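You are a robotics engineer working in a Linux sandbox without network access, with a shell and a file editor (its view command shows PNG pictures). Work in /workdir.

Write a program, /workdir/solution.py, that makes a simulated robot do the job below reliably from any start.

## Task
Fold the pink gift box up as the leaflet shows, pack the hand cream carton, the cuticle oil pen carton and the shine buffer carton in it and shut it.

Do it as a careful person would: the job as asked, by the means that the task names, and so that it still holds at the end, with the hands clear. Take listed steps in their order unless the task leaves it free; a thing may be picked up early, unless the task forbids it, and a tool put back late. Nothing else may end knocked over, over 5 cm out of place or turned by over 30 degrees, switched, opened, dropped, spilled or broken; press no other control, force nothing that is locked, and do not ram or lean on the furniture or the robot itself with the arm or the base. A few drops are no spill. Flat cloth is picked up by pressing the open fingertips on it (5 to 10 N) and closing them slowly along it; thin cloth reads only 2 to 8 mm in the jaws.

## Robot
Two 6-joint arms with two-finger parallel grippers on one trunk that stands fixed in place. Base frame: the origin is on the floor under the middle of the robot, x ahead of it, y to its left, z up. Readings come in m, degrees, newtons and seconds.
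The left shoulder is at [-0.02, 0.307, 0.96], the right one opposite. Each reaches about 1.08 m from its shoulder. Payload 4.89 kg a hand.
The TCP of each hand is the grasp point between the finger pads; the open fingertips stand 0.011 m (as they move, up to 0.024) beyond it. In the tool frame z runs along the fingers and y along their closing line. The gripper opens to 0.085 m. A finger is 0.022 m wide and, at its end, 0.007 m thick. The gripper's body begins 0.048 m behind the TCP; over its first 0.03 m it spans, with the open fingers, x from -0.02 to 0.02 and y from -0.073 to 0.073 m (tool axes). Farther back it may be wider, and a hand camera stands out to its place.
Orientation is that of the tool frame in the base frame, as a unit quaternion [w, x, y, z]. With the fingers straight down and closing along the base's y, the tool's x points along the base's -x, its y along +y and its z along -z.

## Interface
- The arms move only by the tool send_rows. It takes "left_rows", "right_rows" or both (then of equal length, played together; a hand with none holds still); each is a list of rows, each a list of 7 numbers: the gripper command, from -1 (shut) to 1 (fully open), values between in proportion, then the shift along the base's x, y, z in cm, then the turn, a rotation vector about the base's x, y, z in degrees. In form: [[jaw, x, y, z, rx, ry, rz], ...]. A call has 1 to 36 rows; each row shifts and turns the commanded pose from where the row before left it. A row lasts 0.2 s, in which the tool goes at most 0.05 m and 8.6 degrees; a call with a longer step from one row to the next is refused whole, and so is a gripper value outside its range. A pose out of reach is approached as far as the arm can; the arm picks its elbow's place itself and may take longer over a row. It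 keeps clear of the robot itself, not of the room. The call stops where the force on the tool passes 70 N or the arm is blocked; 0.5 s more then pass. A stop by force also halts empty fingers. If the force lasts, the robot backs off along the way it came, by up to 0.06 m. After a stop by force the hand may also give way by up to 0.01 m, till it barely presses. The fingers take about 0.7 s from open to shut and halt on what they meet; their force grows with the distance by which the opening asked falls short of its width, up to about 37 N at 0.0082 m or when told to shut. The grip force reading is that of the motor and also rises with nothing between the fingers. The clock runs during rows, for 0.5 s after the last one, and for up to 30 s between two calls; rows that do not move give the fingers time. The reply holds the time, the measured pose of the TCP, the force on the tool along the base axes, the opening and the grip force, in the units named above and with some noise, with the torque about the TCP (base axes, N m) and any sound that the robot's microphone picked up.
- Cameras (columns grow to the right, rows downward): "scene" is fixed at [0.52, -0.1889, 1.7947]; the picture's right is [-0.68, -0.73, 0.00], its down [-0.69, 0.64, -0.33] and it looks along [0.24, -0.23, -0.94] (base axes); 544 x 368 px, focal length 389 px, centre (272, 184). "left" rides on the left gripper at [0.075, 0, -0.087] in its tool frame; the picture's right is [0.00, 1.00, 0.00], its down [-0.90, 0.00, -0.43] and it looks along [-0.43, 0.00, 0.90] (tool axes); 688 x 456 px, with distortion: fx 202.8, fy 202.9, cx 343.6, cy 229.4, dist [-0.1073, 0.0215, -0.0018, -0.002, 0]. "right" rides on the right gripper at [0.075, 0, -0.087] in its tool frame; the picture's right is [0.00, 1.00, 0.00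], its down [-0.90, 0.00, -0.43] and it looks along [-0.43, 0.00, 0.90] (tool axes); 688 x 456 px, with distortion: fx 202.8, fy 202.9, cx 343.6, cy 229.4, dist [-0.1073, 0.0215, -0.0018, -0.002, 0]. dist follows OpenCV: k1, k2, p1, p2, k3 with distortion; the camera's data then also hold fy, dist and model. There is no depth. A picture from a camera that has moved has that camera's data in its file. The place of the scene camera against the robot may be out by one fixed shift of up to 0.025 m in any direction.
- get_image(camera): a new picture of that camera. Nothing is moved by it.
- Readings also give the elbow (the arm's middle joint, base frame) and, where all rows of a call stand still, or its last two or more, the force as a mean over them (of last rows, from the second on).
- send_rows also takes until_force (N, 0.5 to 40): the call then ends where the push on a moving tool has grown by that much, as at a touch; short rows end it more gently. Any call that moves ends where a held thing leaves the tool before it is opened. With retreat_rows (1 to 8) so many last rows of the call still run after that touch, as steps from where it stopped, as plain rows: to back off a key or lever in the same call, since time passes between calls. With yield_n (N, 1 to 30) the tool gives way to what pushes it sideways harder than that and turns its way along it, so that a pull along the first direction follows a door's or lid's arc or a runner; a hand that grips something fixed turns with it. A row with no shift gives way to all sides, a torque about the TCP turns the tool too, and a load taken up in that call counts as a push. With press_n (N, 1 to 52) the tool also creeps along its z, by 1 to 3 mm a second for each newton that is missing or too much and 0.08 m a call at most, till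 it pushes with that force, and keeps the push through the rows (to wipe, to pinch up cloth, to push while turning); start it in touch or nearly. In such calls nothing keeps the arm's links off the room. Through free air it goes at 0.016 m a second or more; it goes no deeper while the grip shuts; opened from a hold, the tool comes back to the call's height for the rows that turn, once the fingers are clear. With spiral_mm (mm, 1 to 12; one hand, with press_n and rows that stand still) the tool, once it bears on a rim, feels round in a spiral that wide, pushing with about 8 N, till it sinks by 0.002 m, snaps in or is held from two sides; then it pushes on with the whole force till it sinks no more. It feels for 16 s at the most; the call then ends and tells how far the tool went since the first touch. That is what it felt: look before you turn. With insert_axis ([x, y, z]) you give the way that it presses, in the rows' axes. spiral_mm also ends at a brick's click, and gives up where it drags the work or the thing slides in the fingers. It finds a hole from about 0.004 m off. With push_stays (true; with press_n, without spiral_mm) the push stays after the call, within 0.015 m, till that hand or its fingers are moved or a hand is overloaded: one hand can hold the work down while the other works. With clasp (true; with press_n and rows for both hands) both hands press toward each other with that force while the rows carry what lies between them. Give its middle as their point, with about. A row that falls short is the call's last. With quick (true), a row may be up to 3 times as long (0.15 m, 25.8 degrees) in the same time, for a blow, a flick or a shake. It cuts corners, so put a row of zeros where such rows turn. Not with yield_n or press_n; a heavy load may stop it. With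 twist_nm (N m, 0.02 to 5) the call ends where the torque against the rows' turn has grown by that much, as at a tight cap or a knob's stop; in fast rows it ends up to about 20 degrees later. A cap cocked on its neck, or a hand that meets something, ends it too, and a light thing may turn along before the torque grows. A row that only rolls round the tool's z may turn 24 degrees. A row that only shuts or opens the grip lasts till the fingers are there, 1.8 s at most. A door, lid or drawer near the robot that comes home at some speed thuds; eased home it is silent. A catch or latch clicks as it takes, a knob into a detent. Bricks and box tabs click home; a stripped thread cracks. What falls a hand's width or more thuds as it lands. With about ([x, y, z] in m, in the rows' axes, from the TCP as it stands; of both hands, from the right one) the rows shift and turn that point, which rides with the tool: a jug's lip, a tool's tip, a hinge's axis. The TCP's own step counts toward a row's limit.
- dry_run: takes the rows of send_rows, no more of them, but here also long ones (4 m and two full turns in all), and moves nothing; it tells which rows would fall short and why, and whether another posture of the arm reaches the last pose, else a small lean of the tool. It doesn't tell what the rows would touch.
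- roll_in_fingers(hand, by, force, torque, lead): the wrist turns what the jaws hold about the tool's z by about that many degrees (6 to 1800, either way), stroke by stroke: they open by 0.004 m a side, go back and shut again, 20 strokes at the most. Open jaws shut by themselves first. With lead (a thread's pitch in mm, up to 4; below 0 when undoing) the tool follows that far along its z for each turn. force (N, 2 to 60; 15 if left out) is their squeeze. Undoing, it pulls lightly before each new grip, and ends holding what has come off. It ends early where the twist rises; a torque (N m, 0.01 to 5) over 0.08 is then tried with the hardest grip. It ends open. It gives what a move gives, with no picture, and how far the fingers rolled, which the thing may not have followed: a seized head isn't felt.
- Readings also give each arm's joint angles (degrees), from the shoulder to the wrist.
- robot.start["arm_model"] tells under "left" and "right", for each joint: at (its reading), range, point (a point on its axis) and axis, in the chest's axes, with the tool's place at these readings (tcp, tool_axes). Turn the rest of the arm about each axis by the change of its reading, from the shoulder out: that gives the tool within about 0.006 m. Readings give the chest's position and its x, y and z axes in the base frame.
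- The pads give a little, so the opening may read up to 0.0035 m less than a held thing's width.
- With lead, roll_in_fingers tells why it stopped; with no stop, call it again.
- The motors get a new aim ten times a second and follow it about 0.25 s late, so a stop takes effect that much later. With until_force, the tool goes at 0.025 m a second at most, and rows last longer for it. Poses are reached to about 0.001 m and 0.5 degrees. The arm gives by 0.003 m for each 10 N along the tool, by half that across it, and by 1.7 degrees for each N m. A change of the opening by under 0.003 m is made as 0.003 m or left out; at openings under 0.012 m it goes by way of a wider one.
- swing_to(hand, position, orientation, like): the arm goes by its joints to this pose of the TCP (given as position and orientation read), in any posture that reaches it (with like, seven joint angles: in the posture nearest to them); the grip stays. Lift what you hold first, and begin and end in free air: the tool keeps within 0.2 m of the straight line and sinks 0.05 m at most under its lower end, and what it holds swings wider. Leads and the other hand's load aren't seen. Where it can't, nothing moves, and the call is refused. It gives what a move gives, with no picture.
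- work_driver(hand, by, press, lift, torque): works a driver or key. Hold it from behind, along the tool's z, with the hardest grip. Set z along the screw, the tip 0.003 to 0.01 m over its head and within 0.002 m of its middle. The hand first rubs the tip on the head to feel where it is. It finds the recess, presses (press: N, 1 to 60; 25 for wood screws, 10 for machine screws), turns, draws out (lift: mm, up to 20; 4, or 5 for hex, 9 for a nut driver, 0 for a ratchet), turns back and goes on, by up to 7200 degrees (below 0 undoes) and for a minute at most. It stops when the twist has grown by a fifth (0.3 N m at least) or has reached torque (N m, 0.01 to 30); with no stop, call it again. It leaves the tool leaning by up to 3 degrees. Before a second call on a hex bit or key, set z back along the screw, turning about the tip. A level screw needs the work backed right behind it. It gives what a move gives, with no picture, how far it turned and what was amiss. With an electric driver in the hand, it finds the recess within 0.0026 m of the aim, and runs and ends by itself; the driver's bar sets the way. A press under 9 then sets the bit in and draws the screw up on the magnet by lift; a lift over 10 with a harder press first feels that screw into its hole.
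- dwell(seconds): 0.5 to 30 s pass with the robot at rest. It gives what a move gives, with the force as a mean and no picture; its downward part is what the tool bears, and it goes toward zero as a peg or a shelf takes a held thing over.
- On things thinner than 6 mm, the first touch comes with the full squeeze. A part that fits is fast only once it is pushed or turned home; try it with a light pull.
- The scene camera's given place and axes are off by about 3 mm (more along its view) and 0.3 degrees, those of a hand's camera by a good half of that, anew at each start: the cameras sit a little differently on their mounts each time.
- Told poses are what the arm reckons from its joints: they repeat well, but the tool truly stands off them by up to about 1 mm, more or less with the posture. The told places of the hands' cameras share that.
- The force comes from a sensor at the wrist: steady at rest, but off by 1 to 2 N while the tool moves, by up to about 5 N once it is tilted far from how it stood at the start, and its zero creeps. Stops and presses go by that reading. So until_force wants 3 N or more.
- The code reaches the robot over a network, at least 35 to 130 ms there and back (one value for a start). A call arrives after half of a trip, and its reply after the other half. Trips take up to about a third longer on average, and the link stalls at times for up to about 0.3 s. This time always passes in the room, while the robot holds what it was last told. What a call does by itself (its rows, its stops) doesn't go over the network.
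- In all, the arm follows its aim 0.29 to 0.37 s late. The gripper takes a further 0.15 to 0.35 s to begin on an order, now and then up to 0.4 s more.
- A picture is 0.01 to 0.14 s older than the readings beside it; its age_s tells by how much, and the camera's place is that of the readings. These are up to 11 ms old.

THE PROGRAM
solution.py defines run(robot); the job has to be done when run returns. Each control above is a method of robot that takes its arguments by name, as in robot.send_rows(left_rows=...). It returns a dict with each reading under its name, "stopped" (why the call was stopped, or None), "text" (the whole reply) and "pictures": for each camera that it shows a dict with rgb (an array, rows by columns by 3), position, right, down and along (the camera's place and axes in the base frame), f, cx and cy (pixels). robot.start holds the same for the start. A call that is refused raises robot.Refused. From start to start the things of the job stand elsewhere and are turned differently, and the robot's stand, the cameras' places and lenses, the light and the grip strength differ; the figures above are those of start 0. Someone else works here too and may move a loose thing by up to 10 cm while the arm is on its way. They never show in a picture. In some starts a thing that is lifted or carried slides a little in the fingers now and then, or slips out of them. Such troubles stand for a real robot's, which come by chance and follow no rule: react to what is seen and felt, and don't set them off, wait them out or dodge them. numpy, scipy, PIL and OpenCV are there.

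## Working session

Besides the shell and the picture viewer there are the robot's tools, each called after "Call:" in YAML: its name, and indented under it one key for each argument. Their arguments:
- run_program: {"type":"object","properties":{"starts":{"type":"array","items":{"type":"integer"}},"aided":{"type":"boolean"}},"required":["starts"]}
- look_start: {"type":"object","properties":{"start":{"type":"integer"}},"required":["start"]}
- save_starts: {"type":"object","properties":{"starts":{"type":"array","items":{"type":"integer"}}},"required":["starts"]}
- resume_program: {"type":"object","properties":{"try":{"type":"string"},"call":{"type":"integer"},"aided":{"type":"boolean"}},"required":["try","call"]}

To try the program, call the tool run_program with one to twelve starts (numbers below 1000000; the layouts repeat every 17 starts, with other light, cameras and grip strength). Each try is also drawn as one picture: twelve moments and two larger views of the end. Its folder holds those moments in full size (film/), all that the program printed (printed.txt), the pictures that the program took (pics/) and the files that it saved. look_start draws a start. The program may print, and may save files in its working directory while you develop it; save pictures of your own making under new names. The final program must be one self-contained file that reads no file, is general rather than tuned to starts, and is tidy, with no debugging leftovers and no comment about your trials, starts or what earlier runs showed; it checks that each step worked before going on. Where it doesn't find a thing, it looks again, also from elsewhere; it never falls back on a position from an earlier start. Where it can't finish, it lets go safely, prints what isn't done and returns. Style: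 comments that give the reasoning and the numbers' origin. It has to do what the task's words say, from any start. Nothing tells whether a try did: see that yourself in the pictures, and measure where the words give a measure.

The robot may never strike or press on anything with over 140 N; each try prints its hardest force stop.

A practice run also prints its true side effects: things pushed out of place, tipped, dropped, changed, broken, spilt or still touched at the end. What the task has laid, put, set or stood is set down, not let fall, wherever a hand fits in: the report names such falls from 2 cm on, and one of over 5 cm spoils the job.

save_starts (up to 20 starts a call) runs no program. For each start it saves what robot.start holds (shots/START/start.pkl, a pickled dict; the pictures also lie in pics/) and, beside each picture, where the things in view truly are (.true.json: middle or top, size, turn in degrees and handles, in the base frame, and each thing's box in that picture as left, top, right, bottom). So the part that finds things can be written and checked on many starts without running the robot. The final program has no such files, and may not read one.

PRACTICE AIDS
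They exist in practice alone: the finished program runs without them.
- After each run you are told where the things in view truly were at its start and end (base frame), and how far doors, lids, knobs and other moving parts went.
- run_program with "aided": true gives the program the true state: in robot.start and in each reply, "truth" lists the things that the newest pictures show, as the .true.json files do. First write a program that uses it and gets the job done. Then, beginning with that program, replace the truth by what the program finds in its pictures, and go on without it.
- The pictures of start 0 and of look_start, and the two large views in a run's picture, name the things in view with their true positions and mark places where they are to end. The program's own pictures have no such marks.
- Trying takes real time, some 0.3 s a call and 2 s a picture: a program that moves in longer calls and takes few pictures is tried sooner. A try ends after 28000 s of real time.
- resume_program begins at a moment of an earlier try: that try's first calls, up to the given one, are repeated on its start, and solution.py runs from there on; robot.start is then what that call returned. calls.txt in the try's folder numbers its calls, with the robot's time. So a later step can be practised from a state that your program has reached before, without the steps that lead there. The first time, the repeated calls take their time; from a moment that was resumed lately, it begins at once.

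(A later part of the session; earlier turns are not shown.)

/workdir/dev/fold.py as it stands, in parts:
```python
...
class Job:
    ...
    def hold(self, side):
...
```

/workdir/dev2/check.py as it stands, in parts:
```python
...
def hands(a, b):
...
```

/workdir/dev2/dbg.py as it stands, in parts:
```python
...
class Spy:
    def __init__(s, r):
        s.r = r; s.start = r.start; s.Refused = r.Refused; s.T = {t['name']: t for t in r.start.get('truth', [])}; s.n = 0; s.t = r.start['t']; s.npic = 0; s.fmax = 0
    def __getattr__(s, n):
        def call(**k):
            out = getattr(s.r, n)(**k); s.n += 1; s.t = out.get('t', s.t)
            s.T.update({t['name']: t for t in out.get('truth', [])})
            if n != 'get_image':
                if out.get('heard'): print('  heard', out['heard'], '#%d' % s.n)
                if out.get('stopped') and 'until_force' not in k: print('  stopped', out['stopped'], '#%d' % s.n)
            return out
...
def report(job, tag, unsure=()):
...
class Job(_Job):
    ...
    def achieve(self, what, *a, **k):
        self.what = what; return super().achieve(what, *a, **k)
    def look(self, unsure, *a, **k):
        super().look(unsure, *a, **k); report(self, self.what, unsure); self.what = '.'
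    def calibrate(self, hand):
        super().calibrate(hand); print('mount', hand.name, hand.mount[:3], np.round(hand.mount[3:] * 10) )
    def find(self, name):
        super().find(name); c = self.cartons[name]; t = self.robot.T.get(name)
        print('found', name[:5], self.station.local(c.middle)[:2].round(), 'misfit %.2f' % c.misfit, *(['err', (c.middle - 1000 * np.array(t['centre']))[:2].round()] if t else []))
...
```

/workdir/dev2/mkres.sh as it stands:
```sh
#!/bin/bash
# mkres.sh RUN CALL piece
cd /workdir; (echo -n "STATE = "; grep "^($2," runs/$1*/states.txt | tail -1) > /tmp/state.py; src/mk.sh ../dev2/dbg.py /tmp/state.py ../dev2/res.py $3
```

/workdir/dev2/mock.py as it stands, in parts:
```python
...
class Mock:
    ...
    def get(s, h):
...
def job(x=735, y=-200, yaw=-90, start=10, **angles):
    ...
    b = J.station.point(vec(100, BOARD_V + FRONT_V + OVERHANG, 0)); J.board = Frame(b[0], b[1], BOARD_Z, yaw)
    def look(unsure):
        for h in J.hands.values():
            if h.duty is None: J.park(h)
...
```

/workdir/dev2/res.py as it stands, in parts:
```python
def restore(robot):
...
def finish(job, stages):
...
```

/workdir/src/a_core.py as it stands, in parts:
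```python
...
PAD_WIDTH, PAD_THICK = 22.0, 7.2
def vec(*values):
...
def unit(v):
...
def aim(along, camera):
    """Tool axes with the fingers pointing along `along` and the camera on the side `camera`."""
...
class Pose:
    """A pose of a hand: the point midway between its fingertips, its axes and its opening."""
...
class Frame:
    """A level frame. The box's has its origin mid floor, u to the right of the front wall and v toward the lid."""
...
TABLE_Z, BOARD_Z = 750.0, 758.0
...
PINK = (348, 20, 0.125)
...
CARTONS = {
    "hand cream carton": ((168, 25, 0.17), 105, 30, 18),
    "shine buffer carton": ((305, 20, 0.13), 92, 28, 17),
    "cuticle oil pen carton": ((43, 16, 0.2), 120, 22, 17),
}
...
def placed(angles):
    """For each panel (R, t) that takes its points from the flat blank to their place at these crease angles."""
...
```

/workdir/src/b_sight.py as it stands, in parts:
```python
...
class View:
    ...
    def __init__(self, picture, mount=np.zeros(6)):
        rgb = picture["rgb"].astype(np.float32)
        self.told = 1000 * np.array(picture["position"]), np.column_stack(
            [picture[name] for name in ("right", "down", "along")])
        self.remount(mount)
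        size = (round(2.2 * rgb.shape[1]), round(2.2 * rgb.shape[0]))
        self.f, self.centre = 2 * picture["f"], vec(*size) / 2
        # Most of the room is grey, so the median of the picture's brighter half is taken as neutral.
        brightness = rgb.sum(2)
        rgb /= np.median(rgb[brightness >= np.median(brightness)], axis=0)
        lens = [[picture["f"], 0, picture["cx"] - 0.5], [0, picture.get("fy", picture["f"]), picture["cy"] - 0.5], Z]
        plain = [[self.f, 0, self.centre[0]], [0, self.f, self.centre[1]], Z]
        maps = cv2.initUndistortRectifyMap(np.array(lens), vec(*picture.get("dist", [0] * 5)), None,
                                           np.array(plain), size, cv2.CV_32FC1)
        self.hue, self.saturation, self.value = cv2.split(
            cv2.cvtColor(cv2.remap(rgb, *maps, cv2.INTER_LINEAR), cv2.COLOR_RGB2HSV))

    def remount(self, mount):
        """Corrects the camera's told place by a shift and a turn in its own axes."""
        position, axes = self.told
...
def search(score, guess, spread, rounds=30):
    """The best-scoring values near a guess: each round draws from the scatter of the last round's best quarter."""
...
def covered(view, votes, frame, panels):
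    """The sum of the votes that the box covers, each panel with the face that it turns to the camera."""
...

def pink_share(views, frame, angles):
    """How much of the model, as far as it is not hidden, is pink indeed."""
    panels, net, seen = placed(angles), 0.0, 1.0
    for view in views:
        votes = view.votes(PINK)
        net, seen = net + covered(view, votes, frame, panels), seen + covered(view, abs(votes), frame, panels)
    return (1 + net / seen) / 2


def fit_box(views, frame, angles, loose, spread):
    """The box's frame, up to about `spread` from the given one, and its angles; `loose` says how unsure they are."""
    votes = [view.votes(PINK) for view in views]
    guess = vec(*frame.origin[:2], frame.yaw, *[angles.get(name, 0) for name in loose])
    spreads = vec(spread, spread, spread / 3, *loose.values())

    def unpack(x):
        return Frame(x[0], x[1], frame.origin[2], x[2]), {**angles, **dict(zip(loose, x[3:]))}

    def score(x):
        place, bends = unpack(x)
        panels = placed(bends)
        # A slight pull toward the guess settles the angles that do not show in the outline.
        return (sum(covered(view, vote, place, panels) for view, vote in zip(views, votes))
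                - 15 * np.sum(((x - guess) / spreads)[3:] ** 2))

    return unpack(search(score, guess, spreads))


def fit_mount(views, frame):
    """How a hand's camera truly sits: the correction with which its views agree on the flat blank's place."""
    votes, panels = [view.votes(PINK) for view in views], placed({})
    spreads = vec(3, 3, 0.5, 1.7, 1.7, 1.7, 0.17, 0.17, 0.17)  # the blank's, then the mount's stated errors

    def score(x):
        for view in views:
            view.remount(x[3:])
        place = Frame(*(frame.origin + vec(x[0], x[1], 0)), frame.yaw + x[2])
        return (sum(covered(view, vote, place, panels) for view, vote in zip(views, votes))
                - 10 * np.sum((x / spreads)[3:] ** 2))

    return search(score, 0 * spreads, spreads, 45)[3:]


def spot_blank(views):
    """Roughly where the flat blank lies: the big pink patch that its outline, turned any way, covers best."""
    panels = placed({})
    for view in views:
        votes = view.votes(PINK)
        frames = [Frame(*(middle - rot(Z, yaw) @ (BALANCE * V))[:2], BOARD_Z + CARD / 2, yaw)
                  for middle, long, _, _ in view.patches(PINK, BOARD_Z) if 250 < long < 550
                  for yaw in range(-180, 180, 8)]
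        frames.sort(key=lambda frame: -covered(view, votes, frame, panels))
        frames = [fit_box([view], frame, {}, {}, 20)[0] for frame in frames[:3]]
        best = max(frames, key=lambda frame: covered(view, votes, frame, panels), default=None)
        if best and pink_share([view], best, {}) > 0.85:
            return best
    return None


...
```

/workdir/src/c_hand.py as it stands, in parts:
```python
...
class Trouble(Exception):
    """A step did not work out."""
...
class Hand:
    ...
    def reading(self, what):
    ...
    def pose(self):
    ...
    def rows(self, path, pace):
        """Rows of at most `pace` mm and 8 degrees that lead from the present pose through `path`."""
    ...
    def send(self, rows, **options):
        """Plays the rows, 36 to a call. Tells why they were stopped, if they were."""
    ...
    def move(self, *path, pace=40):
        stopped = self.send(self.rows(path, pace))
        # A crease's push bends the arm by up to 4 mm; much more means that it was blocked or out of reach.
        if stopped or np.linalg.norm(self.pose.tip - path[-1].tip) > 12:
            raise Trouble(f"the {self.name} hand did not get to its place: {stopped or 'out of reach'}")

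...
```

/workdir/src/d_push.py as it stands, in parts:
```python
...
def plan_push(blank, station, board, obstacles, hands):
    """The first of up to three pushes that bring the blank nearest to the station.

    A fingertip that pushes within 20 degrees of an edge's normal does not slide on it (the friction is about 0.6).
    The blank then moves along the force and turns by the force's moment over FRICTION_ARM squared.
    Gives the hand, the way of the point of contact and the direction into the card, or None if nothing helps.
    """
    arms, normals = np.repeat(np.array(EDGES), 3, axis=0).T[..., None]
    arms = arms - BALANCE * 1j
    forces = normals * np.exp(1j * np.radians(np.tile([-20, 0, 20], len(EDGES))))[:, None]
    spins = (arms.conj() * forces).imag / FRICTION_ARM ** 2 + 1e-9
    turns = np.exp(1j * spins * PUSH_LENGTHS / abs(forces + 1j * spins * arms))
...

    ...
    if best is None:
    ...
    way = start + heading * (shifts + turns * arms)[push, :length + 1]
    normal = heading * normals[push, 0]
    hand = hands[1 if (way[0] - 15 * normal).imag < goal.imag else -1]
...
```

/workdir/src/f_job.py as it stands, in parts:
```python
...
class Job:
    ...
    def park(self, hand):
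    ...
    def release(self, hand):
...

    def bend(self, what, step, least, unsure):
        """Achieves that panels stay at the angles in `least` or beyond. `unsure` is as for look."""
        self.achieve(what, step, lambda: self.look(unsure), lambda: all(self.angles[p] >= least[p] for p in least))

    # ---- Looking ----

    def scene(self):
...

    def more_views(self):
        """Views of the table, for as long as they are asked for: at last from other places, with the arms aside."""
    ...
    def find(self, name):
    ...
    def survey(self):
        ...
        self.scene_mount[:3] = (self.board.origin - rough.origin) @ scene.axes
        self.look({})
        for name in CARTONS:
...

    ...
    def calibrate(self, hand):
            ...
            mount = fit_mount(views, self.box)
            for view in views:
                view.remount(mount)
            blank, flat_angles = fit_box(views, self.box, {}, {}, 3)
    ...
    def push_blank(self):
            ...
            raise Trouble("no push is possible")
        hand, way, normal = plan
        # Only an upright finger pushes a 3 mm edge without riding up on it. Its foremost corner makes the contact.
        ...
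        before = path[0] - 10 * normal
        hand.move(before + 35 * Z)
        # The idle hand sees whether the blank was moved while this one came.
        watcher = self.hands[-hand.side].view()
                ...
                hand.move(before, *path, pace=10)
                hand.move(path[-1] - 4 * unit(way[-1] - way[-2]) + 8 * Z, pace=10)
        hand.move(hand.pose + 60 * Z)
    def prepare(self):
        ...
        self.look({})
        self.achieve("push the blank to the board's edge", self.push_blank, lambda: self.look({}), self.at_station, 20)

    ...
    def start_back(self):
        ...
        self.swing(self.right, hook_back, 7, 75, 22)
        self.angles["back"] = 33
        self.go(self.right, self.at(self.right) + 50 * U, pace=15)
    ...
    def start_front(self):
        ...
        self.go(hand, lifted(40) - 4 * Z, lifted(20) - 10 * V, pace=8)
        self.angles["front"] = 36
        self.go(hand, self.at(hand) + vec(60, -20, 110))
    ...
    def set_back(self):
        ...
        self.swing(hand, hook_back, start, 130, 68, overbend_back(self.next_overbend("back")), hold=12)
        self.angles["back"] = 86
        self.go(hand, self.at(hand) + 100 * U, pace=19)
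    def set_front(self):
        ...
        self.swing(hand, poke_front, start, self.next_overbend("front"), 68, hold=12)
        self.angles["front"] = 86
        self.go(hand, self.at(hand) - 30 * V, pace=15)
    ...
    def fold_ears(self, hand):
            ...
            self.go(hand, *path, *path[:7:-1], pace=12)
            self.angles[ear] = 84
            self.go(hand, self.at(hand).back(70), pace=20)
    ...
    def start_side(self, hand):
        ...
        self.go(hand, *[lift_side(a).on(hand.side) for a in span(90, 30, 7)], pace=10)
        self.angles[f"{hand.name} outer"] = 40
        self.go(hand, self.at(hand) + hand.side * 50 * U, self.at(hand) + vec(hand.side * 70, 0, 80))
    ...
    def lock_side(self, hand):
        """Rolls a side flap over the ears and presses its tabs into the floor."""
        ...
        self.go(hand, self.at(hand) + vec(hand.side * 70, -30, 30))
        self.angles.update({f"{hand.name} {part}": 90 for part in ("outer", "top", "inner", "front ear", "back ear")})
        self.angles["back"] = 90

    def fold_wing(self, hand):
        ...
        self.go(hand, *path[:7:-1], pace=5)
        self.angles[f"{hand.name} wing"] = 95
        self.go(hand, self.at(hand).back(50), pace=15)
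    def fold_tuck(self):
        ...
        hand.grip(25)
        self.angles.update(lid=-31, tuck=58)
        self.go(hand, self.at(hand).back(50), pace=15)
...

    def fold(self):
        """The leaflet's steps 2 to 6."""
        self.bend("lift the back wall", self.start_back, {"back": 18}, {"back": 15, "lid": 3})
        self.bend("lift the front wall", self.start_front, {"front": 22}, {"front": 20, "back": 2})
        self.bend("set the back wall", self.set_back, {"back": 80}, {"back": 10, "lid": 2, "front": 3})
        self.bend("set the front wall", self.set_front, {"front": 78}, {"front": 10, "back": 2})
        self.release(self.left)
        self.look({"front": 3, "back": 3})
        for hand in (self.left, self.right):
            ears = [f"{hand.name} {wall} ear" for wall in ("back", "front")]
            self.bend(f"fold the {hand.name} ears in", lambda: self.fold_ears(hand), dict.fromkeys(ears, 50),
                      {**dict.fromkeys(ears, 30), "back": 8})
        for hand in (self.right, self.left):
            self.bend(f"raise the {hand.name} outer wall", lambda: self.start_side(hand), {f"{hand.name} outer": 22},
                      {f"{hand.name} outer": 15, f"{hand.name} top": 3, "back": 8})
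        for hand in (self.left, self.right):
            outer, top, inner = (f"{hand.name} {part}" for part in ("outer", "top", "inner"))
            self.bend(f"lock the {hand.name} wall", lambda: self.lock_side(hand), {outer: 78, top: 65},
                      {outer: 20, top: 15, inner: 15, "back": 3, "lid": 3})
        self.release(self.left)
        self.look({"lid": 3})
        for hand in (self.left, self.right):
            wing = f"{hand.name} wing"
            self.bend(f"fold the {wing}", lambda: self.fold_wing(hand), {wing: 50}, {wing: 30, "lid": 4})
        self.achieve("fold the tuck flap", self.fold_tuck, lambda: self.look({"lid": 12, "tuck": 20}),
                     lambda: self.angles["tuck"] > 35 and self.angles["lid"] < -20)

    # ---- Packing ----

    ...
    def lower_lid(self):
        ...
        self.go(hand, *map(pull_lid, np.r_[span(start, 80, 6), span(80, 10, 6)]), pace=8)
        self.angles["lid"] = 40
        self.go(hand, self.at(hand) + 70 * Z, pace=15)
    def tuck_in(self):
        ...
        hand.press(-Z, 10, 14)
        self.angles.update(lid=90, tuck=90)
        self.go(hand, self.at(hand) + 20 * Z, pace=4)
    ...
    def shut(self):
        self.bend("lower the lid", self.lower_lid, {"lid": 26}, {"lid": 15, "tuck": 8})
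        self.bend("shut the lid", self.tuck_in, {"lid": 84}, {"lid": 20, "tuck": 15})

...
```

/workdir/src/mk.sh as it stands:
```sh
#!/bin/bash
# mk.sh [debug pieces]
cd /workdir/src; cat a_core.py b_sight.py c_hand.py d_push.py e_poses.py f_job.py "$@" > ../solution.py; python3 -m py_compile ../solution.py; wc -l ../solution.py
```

```bash
cd /workdir && python3 - <<'E'
s=open('src/d_push.py').read()
s=s.replace("Gives the hand, the way of the point of contact and the direction into the card, or None if nothing helps.","Gives the hand and, along the way, the point of contact with the direction into the card; None if nothing helps.")
a=s.index("    normal = heading * normals[push, 0]")
s=s[:a]+"""    into = heading * (turns * normals)[push, :length + 1]
    hand = hands[1 if (way[0] - 15 * into[0]).imag < goal.imag else -1]
    return hand, [(vec(p.real, p.imag, BOARD_Z), vec(n.real, n.imag, 0)) for p, n in zip(way, into)]
"""
open('src/d_push.py','w').write(s)
s=open('src/f_job.py').read()
a=s.index("        hand, way, normal = plan"); b=s.index("        hand.move(before + 35 * Z)\n")
s=s[:a]+"""        hand, way = plan
        # Only the upright side of a fingertip pushes a 3 mm edge; its sloping back would ride up on the card.
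        facing = 1 if way[0][1] @ self.station.axes @ vec(0.3 * hand.side, -1, 0) > 0 else -1
        path = [Pose(point - PAD_WIDTH / 2 * into + 0.5 * Z, aim(-Z, facing * into)) for point, into in way]
        before = path[0] - 10 * way[0][1]
"""+s[b:]
s=s.replace("hand.move(path[-1] - 4 * unit(way[-1] - way[-2]) + 8 * Z, pace=10)","hand.move(path[-1] - 4 * way[-1][1] + 8 * Z, pace=10)")
open('src/f_job.py','w').write(s)
E
cat > /tmp/x.py <<'E'
def run(robot):
    J = restore(robot)
    for n in CARTONS: J.find(n)
    finish(J, ['prepare', 'fold', 'pack', 'shut'])
E
dev2/mkres.sh 035 47 /tmp/x.py
```

```text
1438 ../solution.py
```

Call:
resume_program:
  try: "035_start10"
  call: 47
  aided: true

```text
start 10: the program ran to its end; ended at 664 s after 247 calls; force stops 0; side effects: none; picture: runs/037_start10/film.png
truly, at the start (base frame, m): pink gift box middle [0.734, -0.215, 0.759], turned -91.0 degrees; hand cream carton middle [0.786, 0.14, 0.767], turned 76.0 degrees; pink gift box inside top [0.738, -0.215, 0.761], turned -91.0 degrees; cuticle oil pen carton middle [0.742, -0.612, 0.766], turned 35.0 degrees; shine buffer carton middle [0.876, -0.611, 0.766], turned -82.0 degrees; pink gift box left front ear middle [0.655, -0.107, 0.759], turned to -0.0 degrees (shut 90.0, open 0.0); pink gift box left inner wall middle [0.737, -0.029, 0.759], turned to -0.0 degrees (shut 90.0, open 0.0); pink gift box left wall top middle [0.737, -0.062, 0.759], turned to -0.0 degrees (shut 90.0, open 0.0); pink gift box left outer wall middle [0.736, -0.096, 0.759], turned to 0.0 degrees (shut 90.0, open 0.0); pink gift box front wall middle [0.653, -0.214, 0.759], turned to 0.0 degrees (shut 90.0, open 0.0); pink gift box left back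 ear middle [0.816, -0.109, 0.759], turned to 0.0 degrees (shut 90.0, open 0.0); pink gift box right inner wall middle [0.732, -0.401, 0.759], turned to -0.0 degrees (shut 90.0, open 0.0); pink gift box right front ear middle [0.652, -0.322, 0.759], turned to -0.0 degrees (shut 90.0, open 0.0); pink gift box right wall top middle [0.732, -0.368, 0.759], turned to -0.0 degrees (shut 90.0, open 0.0); pink gift box right outer wall middle [0.733, -0.334, 0.759], turned to 0.0 degrees (shut 90.0, open 0.0); pink gift box back wall middle [0.817, -0.216, 0.759], turned to -0.0 degrees (shut 90.0, open 0.0)
truly, at the end (base frame, m): pink gift box middle [0.725, -0.137, 0.759], turned -89.0 degrees; hand cream carton middle [0.73, 0.279, 0.759], turned 180.0 degrees; pink gift box inside top [0.729, -0.137, 0.761], turned -89.0 degrees; cuticle oil pen carton middle [0.742, -0.612, 0.766], turned 35.0 degrees; shine buffer carton middle [0.876, -0.611, 0.766], turned -82.0 degrees; pink gift box right lid wing middle [0.777, -0.236, 0.87], turned to 0.0 degrees (shut 90.0, open 0.0); pink gift box right inner wall middle [0.728, -0.31, 0.808], turned to 1.2 degrees (shut 90.0, open 0.0); pink gift box left lid wing middle [0.773, -0.037, 0.87], turned to 1.4 degrees (shut 90.0, open 0.0); pink gift box left wall top middle [0.724, -0.052, 0.82], turned to 93.8 degrees (shut 90.0, open 0.0); pink gift box right wall top middle [0.728, -0.282, 0.791], turned to 1.2 degrees (shut 90.0, open 0.0); pink gift box tuck flap middle [0.773, -0.136, 0.947], turned to 1.1 degrees (shut 90.0, open 0.0); pink gift box left front ear middle [0.695, -0.053, 0.789], turned to 89.4 degrees (shut 90.0, open 0.0); pink gift box left outer wall middle [0.724, -0.049, 0.79], turned to 89.6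 degrees (shut 90.0, open 0.0); pink gift box left inner wall middle [0.724, -0.056, 0.79], turned to 85.5 degrees (shut 90.0, open 0.0); pink gift box right back ear middle [0.756, -0.224, 0.789], turned to 83.3 degrees (shut 90.0, open 0.0); pink gift box right outer wall middle [0.727, -0.252, 0.774], turned to 28.9 degrees (shut 90.0, open 0.0)
truly, parts that move: pink gift box left front ear turns from 90 (shut) to 0 (open) degrees: -0 at the start, -10.7 to 90 on the way, 89.4 at the end; pink gift box left inner wall turns from 90 (shut) to 0 (open) degrees: -0 at the start, -0 to 105.7 on the way, 85.5 at the end; pink gift box left wall top turns from 90 (shut) to 0 (open) degrees: -0 at the start, -0.3 to 94.8 on the way, 93.8 at the end; pink gift box left outer wall turns from 90 (shut) to 0 (open) degrees: 0 at the start, -0.3 to 90.4 on the way, 89.6 at the end; pink gift box front wall turns from 90 (shut) to 0 (open) degrees: 0 at the start, -2.9 to 141.6 on the way, 89.5 at the end; pink gift box left back ear turns from 90 (shut) to 0 (open) degrees: 0 at the start, -27.8 to 89.9 on the way, 89.4 at the end; pink gift box right inner wall turns from 90 (shut) to 0 (open) degrees: -0 at the start, -0 to 5.8 on the way, 1.2 at the end; pink gift box right front ear turns from 90 (shut) to 0 (open) degrees: -0 at the start, -10.7 to 89.1 on the way, 82.2 at the end
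found hand  [-422.   14.] misfit 0.02 err [-4. -7.]
found shine [456. 161.] misfit 0.00 err [-1.  5.]
found cutic [464.  27.] misfit 0.01 err [-2. -2.]
move the cuticle oil pen carton aside #53 t70 (734,-215,-90.6) err(0,0,0.4)
push the blank to the board's edge #62 t85 (733,-206,-86.7) err(-0,1,0.3)
. #73 t100 (721,-154,-88.4) err(-1,1,-0.4)
. #84 t118 (718,-139,-88.8) err(-1,1,0.2)
. #93 t134 (715,-137,-90.6) err(-1,1,0.4)
lift the back wall #110 t180 (716,-134,-88.9) err(-1,1,0.1) B 31/33
lift the front wall #119 t203 (716,-134,-88.9) err(-1,1,0.1) F 36/37
Trying to set the back wall: the left hand did not get to its place: out of reach.
set the back wall #125 t213 (716,-135,-88.9) err(-1,-0,0.1)
. #137 t264 (716,-136,-89.4) err(-1,0,-0.4) B 86/88 lbe 0/-13 rbe 0/-13
set the front wall #145 t298 (723,-135,-87.6) err(-0,0,0.4) F 84/84
. #150 t303 (724,-134,-87.4) err(1,1,0.6)
fold the left ears in #161 t338 (727,-138,-87.7) err(2,-1,0.3) F 90/89 B 77/80 lfe 89/83 lbe 88/77
fold the right ears in #175 t379 (725,-133,-87.6) err(-1,3,0.4) B 72/75 rfe 61/82 rbe 83/81
raise the right outer wall #184 t402 (725,-133,-87.6) err(-2,3,0.4) ro 39/40
raise the left outer wall #199 t440 (728,-138,-87.8) err(2,-1,-0.8) lo 37/38 lt 4/1 ro 39/37
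  heard click #215
Trying to lock the left wall: the left hand did not get to its place: out of reach.
lock the left wall #226 t502 (725,-136,-88.4) err(-2,2,-0.4) B 87/88 lfe 89/89 lbe 88/89 lo -174/90 lt 3/86 li -19/94 ro 39/30
Trying to lock the left wall: the left hand did not get to its place: out of reach.
. #260 t583 (724,-136,-88.9) err(-1,2,0.1) lo -187/90 lt 4/94 li -20/85
Trying to lock the left wall: the left hand did not get to its place: out of reach.
. #294 t663 (724,-137,-89.2) err(-1,0,-0.2) rbe 83/83 lo -224/90 li -57/86
Stopped could not lock the left wall
```

```bash
cd /workdir && cat dev/motion.py; grep -n "def pin" -A22 dev/fold.py; grep -n "def lock_side" -A32 dev/fold.py; sed -n 118,126p runs/037*/calls.txt;  sed -n 205,228p runs/037*/calls.txt
```

```text
# ---------------------------------------------------------------------------
# Moving the hands
# ---------------------------------------------------------------------------

class Trouble(Exception):
    """A step did not work out."""


class Hand:
    """One arm. Its poses are given in the base frame."""

    def __init__(self, rig, name):
        self.rig, self.name = rig, name
        self.side = 1 if name == "right" else -1
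        self.gap = self.reading("finger_gap") * 1000

    def reading(self, what):
        return np.array(self.rig.reply[f"{self.name}_{what}"])

    @property
    def pose(self):
        w, x, y, z = self.reading("orientation")
        axes = Rotation.from_quat([x, y, z, w]).as_matrix()
        return Pose(self.reading("position") * 1000 + axes[:, 2] * tip_depth(self.gap), axes, self.gap)

    def rows(self, path, pace):
        """Rows of at most `pace` mm and 8 degrees that lead from the present pose through `path`."""
        rows, last = [], self.pose
        for pose in path:
            shift = pose.tcp - last.tcp
            turn = np.degrees(Rotation.from_matrix(pose.axes @ last.axes.T).as_rotvec())
            count = max(1, math.ceil(np.linalg.norm(shift) / pace), math.ceil(np.linalg.norm(turn) / 8))
            for gap in np.linspace(last.gap, pose.gap, count + 1)[1:]:
                rows.append([float(x) for x in (gap / 42.5 - 1, *shift / count / 10, *turn / count)])
            last = pose
        return rows

    def send(self, rows, **options):
        """Plays the rows, 36 to a call. Tells why they were stopped, if they were."""
        for i in range(0, len(rows), 36):
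            part = rows[i:i + 36]
            self.rig.reply = self.rig.robot.send_rows(**{f"{self.name}_rows": part}, **options)
            self.gap = (part[-1][0] + 1) * 42.5
            if self.rig.reply["stopped"]:
                return self.rig.reply["stopped"]
        return None

    def move(self, *path, pace=40, **options):
        stopped = self.send(self.rows(path, pace), **options)
        if stopped:
            raise Trouble(f"the {self.name} hand was stopped: {stopped}")

    def grip(self, gap):
        self.send([[gap / 42.5 - 1] + [0.0] * 6])

    def feel(self, shift, force=4, pace=2):
        """Goes by `shift` until it meets something. Gives the pose there, or None if nothing was met."""
        stopped = self.send(self.rows([self.pose + shift], pace), until_force=force)
        return self.pose if stopped else None

    def press(self, direction, force, path=(), pace=3, rest=10, stay=False):
        """Pushes in `direction` with `force`: for `rest` rows where it is, then along `path`."""
        rows = [[self.gap / 42.5 - 1] + [0.0] * 6] * rest + self.rows(path, pace)
        options = dict(press_n=force, insert_axis=[float(x) for x in direction], push_stays=stay)
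        stopped = self.send(rows, **options)
        if stopped:
            raise Trouble(f"the {self.name} hand was stopped while pressing: {stopped}")


class Rig:
    def __init__(self, robot):
        self.robot, self.reply = robot, robot.start
        self.left, self.right = Hand(self, "left"), Hand(self, "right")

    def hand(self, side):
        return self.right if side > 0 else self.left
27:    def pin(self, hand, pose, force=22):
28-        self.go(hand, pose.back(60) + 50 * Z, pose + 25 * Z)
29-        self.go(hand, pose + 3 * Z, pace=6)
30-        hand.press(-Z, force, rest=18, stay=True)
31-
32-    def unpin(self, hand):
33-        self.go(hand, self.at(hand) + 12 * Z, pace=6)
34-        self.withdraw(hand, 90)
35-
36-    def start_back(self):
37-        self.pin(self.left, LEVER, 7)
38-        sc('lever', self.rig)
39-        under = hook(7)
40-        self.go(self.right, under + vec(110, 0, 90), under + 70 * U)
41-        self.go(self.right, under, pace=15)
42-        self.go(self.left, LEVER + 3 * Z, pace=1)
43-        self.go(self.left, LEVER + 50 * Z, pace=15)
44-        self.box = true_frame(sc('on hook', self.rig))
45-        self.pin(self.left, FLOOR_PIN, 35)
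46-        self.swing(self.right, hook, 7, 75, 22)
47-        self.angles["back"] = 35
48-        self.go(self.right, self.at(self.right) + 50 * U, pace=15)
49-        self.go(self.right, self.at(self.right) + 120 * Z, self.rest(self.right))
--
315:def pinch_tuck(lid, tuck):
316-    return Pose(on_panel("tuck", 0, TUCK_V + 26, {"back": 90, "lid": lid, "tuck": tuck}), rot(U, lid + tuck) @ aim(-Z, U))
317-
318-
319-def pull_lid(a):
320-    angles = {"back": 90, "lid": a}
321-    if a < 0:
322-        return touching(on_panel("lid", 10, TUCK_V, angles, 1.5) - 20 * Z, -V, aim(-Z, -V))
323-    return touching(on_panel("lid", 10, TUCK_V - 20, angles, 1.5), inward("lid", angles), aim(-Z, -V))
324-
325-
326-def wrap_corner(lid, tuck):
327-    angles = {"back": 90, "lid": lid, "tuck": tuck}
328-    rear, front = on_panel("lid", 0, TUCK_V - 22, angles, 1.5), on_panel("tuck", 0, TUCK_V + 35, angles, 1.5)
329-    across = unit(rear - front)
330-    return Pose((rear + front) / 2, aim(np.cross(across, U), U), np.linalg.norm(rear - front))
331-
332-
333-def push_lid(a):
334-    angles = {"back": 90, "lid": a}
335-    axes = leaning(np.interp(a, [66, 78, 86], [50, 25, 10]), 270, U)
336-    return finger(on_panel("lid", 0, TUCK_V - 22, angles, 1.5), inward("lid", angles), axes, 62, -V)
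118 203.1 s send_rows
119 203.3 s get_image
120 205.1 s send_rows
121 207.7 s send_rows
122 211.1 s send_rows
123 213.0 s send_rows
124 213.0 s get_image
125 213.1 s get_image
126 217.0 s send_rows
205 460.1 s send_rows
206 461.6 s send_rows
207 466.5 s send_rows
208 469.5 s send_rows
209 471.0 s send_rows
210 472.3 s send_rows
211 474.2 s send_rows
212 475.9 s send_rows
213 477.3 s send_rows
214 480.4 s send_rows
215 483.6 s send_rows
216 484.5 s send_rows
217 486.6 s send_rows
218 488.8 s send_rows
219 490.3 s send_rows
220 493.6 s send_rows
221 495.1 s send_rows
222 496.6 s send_rows
223 499.4 s send_rows
224 502.5 s send_rows
225 502.5 s get_image
226 502.6 s get_image
227 508.2 s send_rows
228 509.9 s send_rows
```

```bash
cd /workdir && python3 - <<'E'
s=open('src/c_hand.py').read()
s=s.replace("""        stopped = self.send(self.rows(path, pace))
        # A crease's push bends the arm by up to 4 mm; much more means that it was blocked or out of reach.
        if stopped or np.linalg.norm(self.pose.tip - path[-1].tip) > 12:
""","""        # The arm gives by 0.3 mm a newton: some mm to a crease, and more if the move begins while it is pressing.
        slack = 12 + 0.5 * np.linalg.norm(self.reading("force"))
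        stopped = self.send(self.rows(path, pace))
        if stopped or np.linalg.norm(self.pose.tip - path[-1].tip) > slack:
""")
open('src/c_hand.py','w').write(s)
E
ls runs/037*/pics | tail -30 | tr '\n' ' '; cat runs/037*/pics/$(ls runs/037*/pics | tail -2 | head -1); cut -c1-60 runs/037*/states.txt
```

```text
153_left.json 153_left.png 168_right.json 168_right.png 178_right.json 178_right.png 182_right.json 182_right.png 183_left.json 183_left.png 196_left.json 196_left.png 212_right.json 212_right.png 222_right.json 222_right.png 239_left.json 239_left.png 267_right.json 267_right.png 268_left.json 268_left.png 304_right.json 304_right.png 305_left.json 305_left.png 340_right.json 340_right.png 341_left.json 341_left.png {"position": [0.5262, 0.0805, 1.0684], "right": [-0.0011, 1.0, 0.0021], "down": [0.634, -0.0009, 0.7734], "along": [0.7734, 0.0021, -0.634], "f": 202.8, "cx": 343.6, "cy": 229.4, "fy": 202.9, "dist": [-0.1073, 0.0215, -0.0018, -0.002, 0], "model": "radial", "age_s": 0.045}(53, 'move the cuticle oil pen carton aside', [734.011043509
(62, "push the blank to the board's edge", [732.691810346109
(73, '.', [720.9937681958821, -154.40946896704307, 759.5, -8
(84, '.', [718.3165812845485, -139.4776645026053, 759.5, -88
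(93, '.', [714.7983674633791, -137.24399414347627, 759.5, -9
(110, 'lift the back wall', [715.6491844411248, -133.7614084
(119, 'lift the front wall', [716.2040853699247, -134.326760
(125, 'set the back wall', [716.4460208376522, -135.17921929
(137, '.', [715.5585486418256, -135.64256801104278, 759.5, -
(145, 'set the front wall', [722.7296474787325, -134.6987541
(150, '.', [723.8692963952346, -134.35181359600335, 759.5, -
(161, 'fold the left ears in', [726.6655686054321, -138.0694
(175, 'fold the right ears in', [725.0161460174395, -133.444
(184, 'raise the right outer wall', [725.2110136011913, -132
(199, 'raise the left outer wall', [727.7864338782565, -137.
(226, 'lock the left wall', [724.9363792072836, -136.0134223
(260, '.', [723.9621930437994, -136.15443336663796, 759.5, -
(294, '.', [723.6188583883517, -136.7607328108458, 759.5, -8
```

```bash
cd /workdir && python3 - <<'E'
import re
s=open('src/b_sight.py').read()
a=s.index("def pink_share"); b=s.index("def fit_mount")
s=s[:a]+'''def pink_share(views, frame, angles):
    """How much of the model, as far as it is not hidden, is pink indeed."""
    panels = placed(angles)
    net = sum(covered(view, view.pink, frame, panels) for view in views)
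    seen = sum(covered(view, abs(view.pink), frame, panels) for view in views)
    return (1 + net / (seen + 1)) / 2


def agreement(views, frame, angles):
    panels = placed(angles)
    return sum(covered(view, view.pink, frame, panels) for view in views)


def fit_box(views, frame, angles, loose, spread):
    """The box's frame, up to about `spread` from the given one, and its angles; `loose` says how unsure they are."""
    guess = vec(*frame.origin[:2], frame.yaw, *[angles[name] for name in loose])
    spreads = vec(spread, spread, spread / 3, *loose.values())

    def unpack(x):
        return Frame(x[0], x[1], frame.origin[2], x[2]), {**angles, **dict(zip(loose, x[3:]))}

    def score(x):
        # A pull toward the guess, slight at first, settles the angles that do not show in the outline.
        off = np.square((x - guess) / spreads)[3:]
        return agreement(views, *unpack(x)) - np.sum(15 * off + 3 * off ** 2)

    return unpack(search(score, guess, spreads))


'''+s[b:]
s=s.replace("""    votes, panels = [view.votes(PINK) for view in views], placed({})
    spreads = vec(3, 3, 0.5""","""    spreads = vec(3, 3, 0.5""")
s=s.replace("""        return (sum(covered(view, vote, place, panels) for view, vote in zip(views, votes))
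                - 10 * np.sum((x / spreads)[3:] ** 2))""","""        return agreement(views, place, {}) - 10 * np.sum((x / spreads)[3:] ** 2)""")
s=s.replace("""    panels = placed({})
    for view in views:
        votes = view.votes(PINK)
""","""    for view in views:
""")
s=s.replace("frames.sort(key=lambda frame: -covered(view, votes, frame, panels))","frames.sort(key=lambda frame: -agreement([view], frame, {}))")
s=s.replace("key=lambda frame: covered(view, votes, frame, panels), default=None)","key=lambda frame: agreement([view], frame, {}), default=None)")
s=s.replace("""cv2.COLOR_RGB2HSV))

""","""cv2.COLOR_RGB2HSV))
        self.pink = self.votes(PINK)

""")
open('src/b_sight.py','w').write(s)

s=open('src/f_job.py').read()
a=s.index("    def bend(self"); b=s.index("    # ---- Looking")
s=s[:a]+'''    def bend(self, what, step, least, expected):
        """Achieves that panels stay at the angles in `least` or beyond. The step should leave them as `expected`."""
        self.achieve(what, step, lambda: self.look(expected),
                     lambda: all(self.angles[panel] / angle >= 1 for panel, angle in least.items()))

'''+s[b:]
a=s.index("    def look(self"); b=s.index("    def find(self")
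s=s[:a]+'''    def measure(self, views, box, expected, spread):
        """The best fit of three: the last step did what was expected, did it by half or did nothing."""
        loose = {panel: 4 for panel in ("front", "back", "lid") if self.angles["back"]}
        loose.update({panel: 4 + abs(angle - self.angles[panel]) / 5 for panel, angle in expected.items()})
        fits = []
        for share in (1, 0.5, 0) if expected else (0,):
            guess = {panel: angle + share * (expected.get(panel, angle) - angle) for panel, angle in self.angles.items()}
            fit = fit_box(views, box, guess, loose, spread)
            fits.append((agreement(views, *fit) * (1 + share / 200), fit))  # in doubt, it did as expected
        return max(fits, key=lambda fit: fit[0])[1]

    def look(self, expected={}):
        """Measures the box with the idle hands' cameras."""
        idle = [hand for hand in self.hands.values() if hand.duty is None]
        for hand in idle:
            self.park(hand)
        views = [hand.view() for hand in idle]
        box, angles = self.measure(views, self.box, expected, 5)
        if np.linalg.norm(box.origin - self.box.origin) > 15 or pink_share(views, box, angles) < 0.82:
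            # It is not where it was: it was pushed, or somebody moved it by up to 100 mm.
            if not any(self.angles.values()):
                box = spot_blank(self.more_views()) or box
            box, _ = self.measure(views + [self.scene()], box, expected, 40)
            box, angles = self.measure(views, box, expected, 5)
            if pink_share(views, box, angles) < 0.7:
                raise Trouble("the box is not to be made out")
        self.box, self.angles = box, angles

'''+s[b:]
s=s.replace("lambda: self.look({})","self.look").replace("self.look({})","self.look()")
for l in ['self.angles["back"] = 33','self.angles["front"] = 36','self.angles["back"] = 86','self.angles["front"] = 86','self.angles[ear] = 84','self.angles[f"{hand.name} outer"] = 40','self.angles["back"] = 90','self.angles[f"{hand.name} wing"] = 95','self.angles.update(lid=-31, tuck=58)','self.angles["lid"] = 40','self.angles.update(lid=90, tuck=90)','self.angles.update({f"{hand.name} {part}": 90 for part in ("outer", "top", "inner", "front ear", "back ear")})']:
    s,n=re.subn(r"\n +"+re.escape(l),"",s); print(l,n)
a=s.index("    def fold(self)"); b=s.index("    # ---- Packing")
s=s[:a]+'''    def fold(self):
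        """The leaflet's steps 2 to 6. The hands take turns, so that they seldom have to change their hold."""
        left, right = self.left, self.right
        self.bend("lift the back wall", self.start_back, {"back": 18}, {"back": 33})
        self.bend("lift the front wall", self.start_front, {"front": 22}, {"front": 37})
        self.bend("set the back wall", self.set_back, {"back": 80}, {"back": 87})
        self.bend("set the front wall", self.set_front, {"front": 78}, {"front": 85})
        self.release(left)
        self.look()
        for hand in (left, right):
            ears = [f"{hand.name} {wall} ear" for wall in ("back", "front")]
            self.bend(f"fold the {hand.name} ears in", lambda: self.fold_ears(hand), dict.fromkeys(ears, 50),
                      {**dict.fromkeys(ears, 82), "back": 79})
        for hand in (right, left):
            wall = f"{hand.name} outer"
            self.bend(f"raise the {wall} wall", lambda: self.start_side(hand), {wall: 22}, {wall: 39})
        for hand in (left, right):
            parts = [f"{hand.name} {part}" for part in ("outer", "top", "inner", "front ear", "back ear")]
            self.bend(f"lock the {hand.name} wall", lambda: self.lock_side(hand), dict(zip(parts, (78, 65))),
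                      dict.fromkeys(parts + ["back"], 90))
        self.release(left)
        self.look()
        for hand in (left, right):
            wing = f"{hand.name} wing"
            self.bend(f"fold the {wing}", lambda: self.fold_wing(hand), {wing: 50}, {wing: 95})
        self.bend("fold the tuck flap", self.fold_tuck, {"tuck": 35, "lid": -20}, {"tuck": 57, "lid": -30})

'''+s[b:]
s=s.replace('self.look({"lid": 3})','self.look()')
s=s.replace('{"lid": 26}, {"lid": 15, "tuck": 8})','{"lid": 26}, {"lid": 40, "tuck": 55})').replace('{"lid": 84}, {"lid": 20, "tuck": 15})','{"lid": 84}, {"lid": 90, "tuck": 90})')
open('src/f_job.py','w').write(s)

s=open('dev2/dbg.py').read()
s=s.replace("""    def look(self, unsure, *a, **k):
        super().look(unsure, *a, **k); report(self, self.what, unsure); self.what = '.'""","""    def look(self, expected={}):
        before = dict(self.angles), [*self.box.origin, self.box.yaw]; self.robot.pics = []
        try: super().look(expected)
        finally:
            with open('look%03d.pkl' % self.robot.n, 'wb') as f: _pickle.dump(dict(what=self.what, before=before, expected=expected, pics=self.robot.pics, truth=self.robot.T, mounts={h.name: h.mount for h in self.hands.values()}, scene=self.scene_mount), f)
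        report(self, self.what); self.what = '.'""")
s=s.replace("s.npic = 0;","s.pics = [];")
s=s.replace("            if n != 'get_image':","            if n == 'get_image': p = out['pictures'][k['camera']]; s.pics.append((k['camera'], dict(p, rgb=cv2.imencode('.png', p['rgb'])[1])))\n            else:")
open('dev2/dbg.py','w').write(s)
s=open('dev2/mock.py').read()
s=s.replace("    def look(unsure):\n","    def look(expected={}):\n        J.angles.update(expected)\n")
open('dev2/mock.py','w').write(s)
E
cat > /tmp/x.py <<'E'
def run(robot):
    J = restore(robot)
    for n in CARTONS: J.find(n)
    finish(J, ['fold', 'pack', 'shut'])
E
dev2/mkres.sh 037 199 /tmp/x.py; tail -c 700 /tmp/state.py
```

```text
self.angles["back"] = 33 1
self.angles["front"] = 36 1
self.angles["back"] = 86 2
self.angles["front"] = 86 1
self.angles[ear] = 84 1
self.angles[f"{hand.name} outer"] = 40 1
self.angles["back"] = 90 1
self.angles[f"{hand.name} wing"] = 95 1
self.angles.update(lid=-31, tuck=58) 1
self.angles["lid"] = 40 1
self.angles.update(lid=90, tuck=90) 1
self.angles.update({f"{hand.name} {part}": 90 for part in ("outer", "top", "inner", "front ear", "back ear")}) 1
1441 ../solution.py
.7864338782565, -137.61709945338455, 759.5, -87.83370660802913], [712.7234114722467, -150.15176515793195, 759.5, -89.93239119395356], [841.3382990775189, -247.43859040896413, 758.0, -89.93239119395356], {'floor': 0.0, 'front': 90.0, 'back': 71.0, 'lid': 4.0, 'tuck': 0.0, 'right front ear': 60.5, 'right back ear': 82.6, 'right outer': 39.3, 'right top': -1.7, 'right inner': 0.0, 'right wing': 0.0, 'left front ear': 88.6, 'left back ear': 87.9, 'left outer': 36.6, 'left top': 4.1, 'left inner': 0.0, 'left wing': 0.0}, {1: [-0.901, 1.484, -6.799, -0.067, -0.193, -0.099], -1: [-1.009, 2.466, -0.888, 0.277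, 0.193, -0.099]}, [-12.056, -2.569, 0.64, 0.0, 0.0, 0.0], {}, {1: 'FRONT_GRIP', -1: None})
```

```bash
cd /workdir && cat > /tmp/x.py <<'E'
def run(robot):
    J = restore(robot); J.angles['back'] = 80
    for n in CARTONS: J.find(n)
    finish(J, ['fold', 'pack', 'shut'])
E
dev2/mkres.sh 037 199 /tmp/x.py
```

```text
1441 ../solution.py
```

Call:
resume_program:
  try: "037_start10"
  call: 199
  aided: true

```text
start 10: the program ran to its end; ended at 939 s after 223 calls; force stops 0; side effects: none; picture: runs/038_start10/film.png
truly, at the start (base frame, m): pink gift box middle [0.734, -0.215, 0.759], turned -91.0 degrees; hand cream carton middle [0.786, 0.14, 0.767], turned 76.0 degrees; pink gift box inside top [0.738, -0.215, 0.761], turned -91.0 degrees; cuticle oil pen carton middle [0.742, -0.612, 0.766], turned 35.0 degrees; shine buffer carton middle [0.876, -0.611, 0.766], turned -82.0 degrees; pink gift box left front ear middle [0.655, -0.107, 0.759], turned to -0.0 degrees (shut 90.0, open 0.0); pink gift box left inner wall middle [0.737, -0.029, 0.759], turned to -0.0 degrees (shut 90.0, open 0.0); pink gift box left wall top middle [0.737, -0.062, 0.759], turned to -0.0 degrees (shut 90.0, open 0.0); pink gift box left outer wall middle [0.736, -0.096, 0.759], turned to 0.0 degrees (shut 90.0, open 0.0); pink gift box front wall middle [0.653, -0.214, 0.759], turned to 0.0 degrees (shut 90.0, open 0.0); pink gift box left back ear middle [0.816, -0.109, 0.759], turned to 0.0 degrees (shut 90.0, open 0.0); pink gift box right inner wall middle [0.732, -0.401, 0.759], turned to -0.0 degrees (shut 90.0, open 0.0); pink gift box right front ear middle [0.652, -0.322, 0.759], turned to -0.0 degrees (shut 90.0, open 0.0);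 pink gift box right wall top middle [0.732, -0.368, 0.759], turned to -0.0 degrees (shut 90.0, open 0.0); pink gift box right outer wall middle [0.733, -0.334, 0.759], turned to 0.0 degrees (shut 90.0, open 0.0); pink gift box back wall middle [0.817, -0.216, 0.759], turned to -0.0 degrees (shut 90.0, open 0.0)
truly, at the end (base frame, m): pink gift box middle [0.73, -0.139, 0.759], turned -87.0 degrees; pink gift box left wall top middle [0.726, -0.053, 0.82], turned to 91.6 degrees (shut 90.0, open 0.0); pink gift box right wall top middle [0.734, -0.224, 0.821], turned to 86.5 degrees (shut 90.0, open 0.0); pink gift box left outer wall middle [0.726, -0.05, 0.79], turned to 89.5 degrees (shut 90.0, open 0.0); pink gift box left lid wing middle [0.728, -0.065, 0.796], turned to 97.8 degrees (shut 90.0, open 0.0); pink gift box left inner wall middle [0.726, -0.057, 0.791], turned to 87.7 degrees (shut 90.0, open 0.0); pink gift box right outer wall middle [0.734, -0.227, 0.79], turned to 89.6 degrees (shut 90.0, open 0.0); pink gift box right inner wall middle [0.734, -0.22, 0.791], turned to 92.8 degrees (shut 90.0, open 0.0); pink gift box right lid wing middle [0.735, -0.213, 0.796], turned to 97.1 degrees (shut 90.0, open 0.0); gift board middle [0.845, -0.248, 0.754], turned -90.0 degrees; pink gift box lid middle [0.73, -0.139, 0.818], turned to 91.5 degrees (shut 90.0, open 0.0); pink gift box front wall middle [0.678, -0.141, 0.79], turned to 89.3 degrees (shut 90.0, open 0.0); pink gift box back wall middle [0.781, -0.136, 0.79], turned to 91.1 degrees (shut 90.0, open 0.0)
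truly, parts that move: pink gift box left front ear turns from 90 (shut) to 0 (open) degrees: -0 at the start, -10.7 to 90 on the way, 89.5 at the end; pink gift box left inner wall turns from 90 (shut) to 0 (open) degrees: -0 at the start, -0 to 110.4 on the way, 87.7 at the end; pink gift box left wall top turns from 90 (shut) to 0 (open) degrees: -0 at the start, -0.3 to 91.6 on the way, 91.6 at the end; pink gift box left outer wall turns from 90 (shut) to 0 (open) degrees: 0 at the start, -0.3 to 90.4 on the way, 89.5 at the end; pink gift box front wall turns from 90 (shut) to 0 (open) degrees: 0 at the start, -2.9 to 141.6 on the way, 89.3 at the end; pink gift box left back ear turns from 90 (shut) to 0 (open) degrees: 0 at the start, -27.8 to 90 on the way, 89.5 at the end; pink gift box right inner wall turns from 90 (shut) to 0 (open) degrees: -0 at the start, -0 to 109.9 on the way, 92.8 at the end; pink gift box right front ear turns from 90 (shut) to 0 (open) degrees: -0 at the start, -10.7 to 90 on the way, 89.4 at the end
found hand  [-422.   14.] misfit 0.02 err [-4. -7.]
found shine [457. 162.] misfit 0.01 err [-1.  4.]
found cutic [459.  28.] misfit 0.01 err [-0.  3.]
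set the front wall #203 t441 (728,-138,-87.8) err(2,-1,-0.8) F 90/88 B 72/75 lfe 89/83 rfe 60/82 lbe 88/77 rbe 83/81 lo 37 lt 4 ro 39/37
  heard click #218
Trying to lock the left wall: the left hand did not get to its place: out of reach.
lock the left wall #229 t500 (725,-137,-88.1) err(-1,1,-0.1) B 87/88 lfe 95/89 lbe 94/89 lo 87/90 lt 86/79 li 90/100 ro 39/30
  heard click #242
lock the right wall #248 t546 (724,-137,-88.1) err(-1,1,-0.1) rfe 90/89 rbe 91/89 ro 92/90 rt 82/86 ri 58/94
. #253 t557 (725,-137,-88.1) err(-0,1,-0.1)
fold the left wing #263 t589 (728,-141,-89.1) err(2,-3,-1.1) lw 88/98
fold the right wing #276 t627 (727,-137,-88.4) err(-0,1,-0.4) lt 86/92 li 90/88 rw 108/97
fold the tuck flap #288 t657 (728,-138,-88.5) err(1,0,-0.5) LID -24/-28 T 51/53
found hand  [-422.   13.] misfit 0.02 err [-5. -7.]
put hand  {'hand ': 30.6}
pack the hand cream carton #317 t707 (728,-138,-88.5) err(1,0,-0.5)
    hand  [-1.8 34.1 10.5] yaw 179 tilt 0
found shine [456. 162.] misfit 0.00 err [-1.  5.]
put shine {'hand ': 30.6, 'shine': 28.5}
pack the shine buffer carton #345 t754 (730,-138,-87.4) err(1,-0,-0.4)
    hand  [-1.2 35.1 10.5] yaw -180 tilt 0
    shine [-1.8  4.1  9.5] yaw 179 tilt 0
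found cutic [464.  28.] misfit 0.01 err [-1. -2.]
put cutic {'hand ': 30.6, 'shine': 28.5, 'cutic': 22.6}
pack the cuticle oil pen carton #370 t790 (730,-138,-87.5) err(1,-0,-0.5)
    hand  [-1.2 35.1 10.5] yaw -180 tilt 0
    shine [-1.8  4.1  9.5] yaw 179 tilt 0
    cutic [  0.5 -28.1   9.5] yaw 179 tilt 0
lower the lid #380 t823 (729,-136,-87.3) err(-0,2,-0.3) B 91/91 LID 39/39
shut the lid #392 t855 (729,-138,-87.1) err(-1,-0,-0.1) F 96/89 LID 83/92 T 91/88
. #407 t897 (730,-138,-87.4) err(0,-0,-0.4) F 89/89
. #422 t938 (731,-138,-87.6) err(1,1,-0.6)
Stopped could not shut the lid
```

```bash
cd /workdir; sed -n 214,230p runs/038*/calls.txt; ls runs/038*; cat runs/038*/printed.txt | head -3
```

```text
214 473.0 s send_rows
215 475.6 s send_rows
216 477.0 s send_rows
217 478.7 s send_rows
218 481.9 s send_rows
219 482.8 s send_rows
220 484.9 s send_rows
221 487.1 s send_rows
222 488.4 s send_rows
223 491.7 s send_rows
224 493.2 s send_rows
225 494.8 s send_rows
226 497.5 s send_rows
227 500.6 s send_rows
228 500.6 s get_image
229 500.8 s get_image
230 510.4 s send_rows
calls.txt
film
film.png
look203.pkl
look229.pkl
look248.pkl
look253.pkl
look263.pkl
look276.pkl
look288.pkl
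look317.pkl
look345.pkl
look370.pkl
look380.pkl
look392.pkl
look407.pkl
look422.pkl
pics
printed.txt
solution.py
states.txt
found hand  [-422.   14.] misfit 0.02 err [-4. -7.]
found shine [457. 162.] misfit 0.01 err [-1.  4.]
found cutic [459.  28.] misfit 0.01 err [-0.  3.]
```

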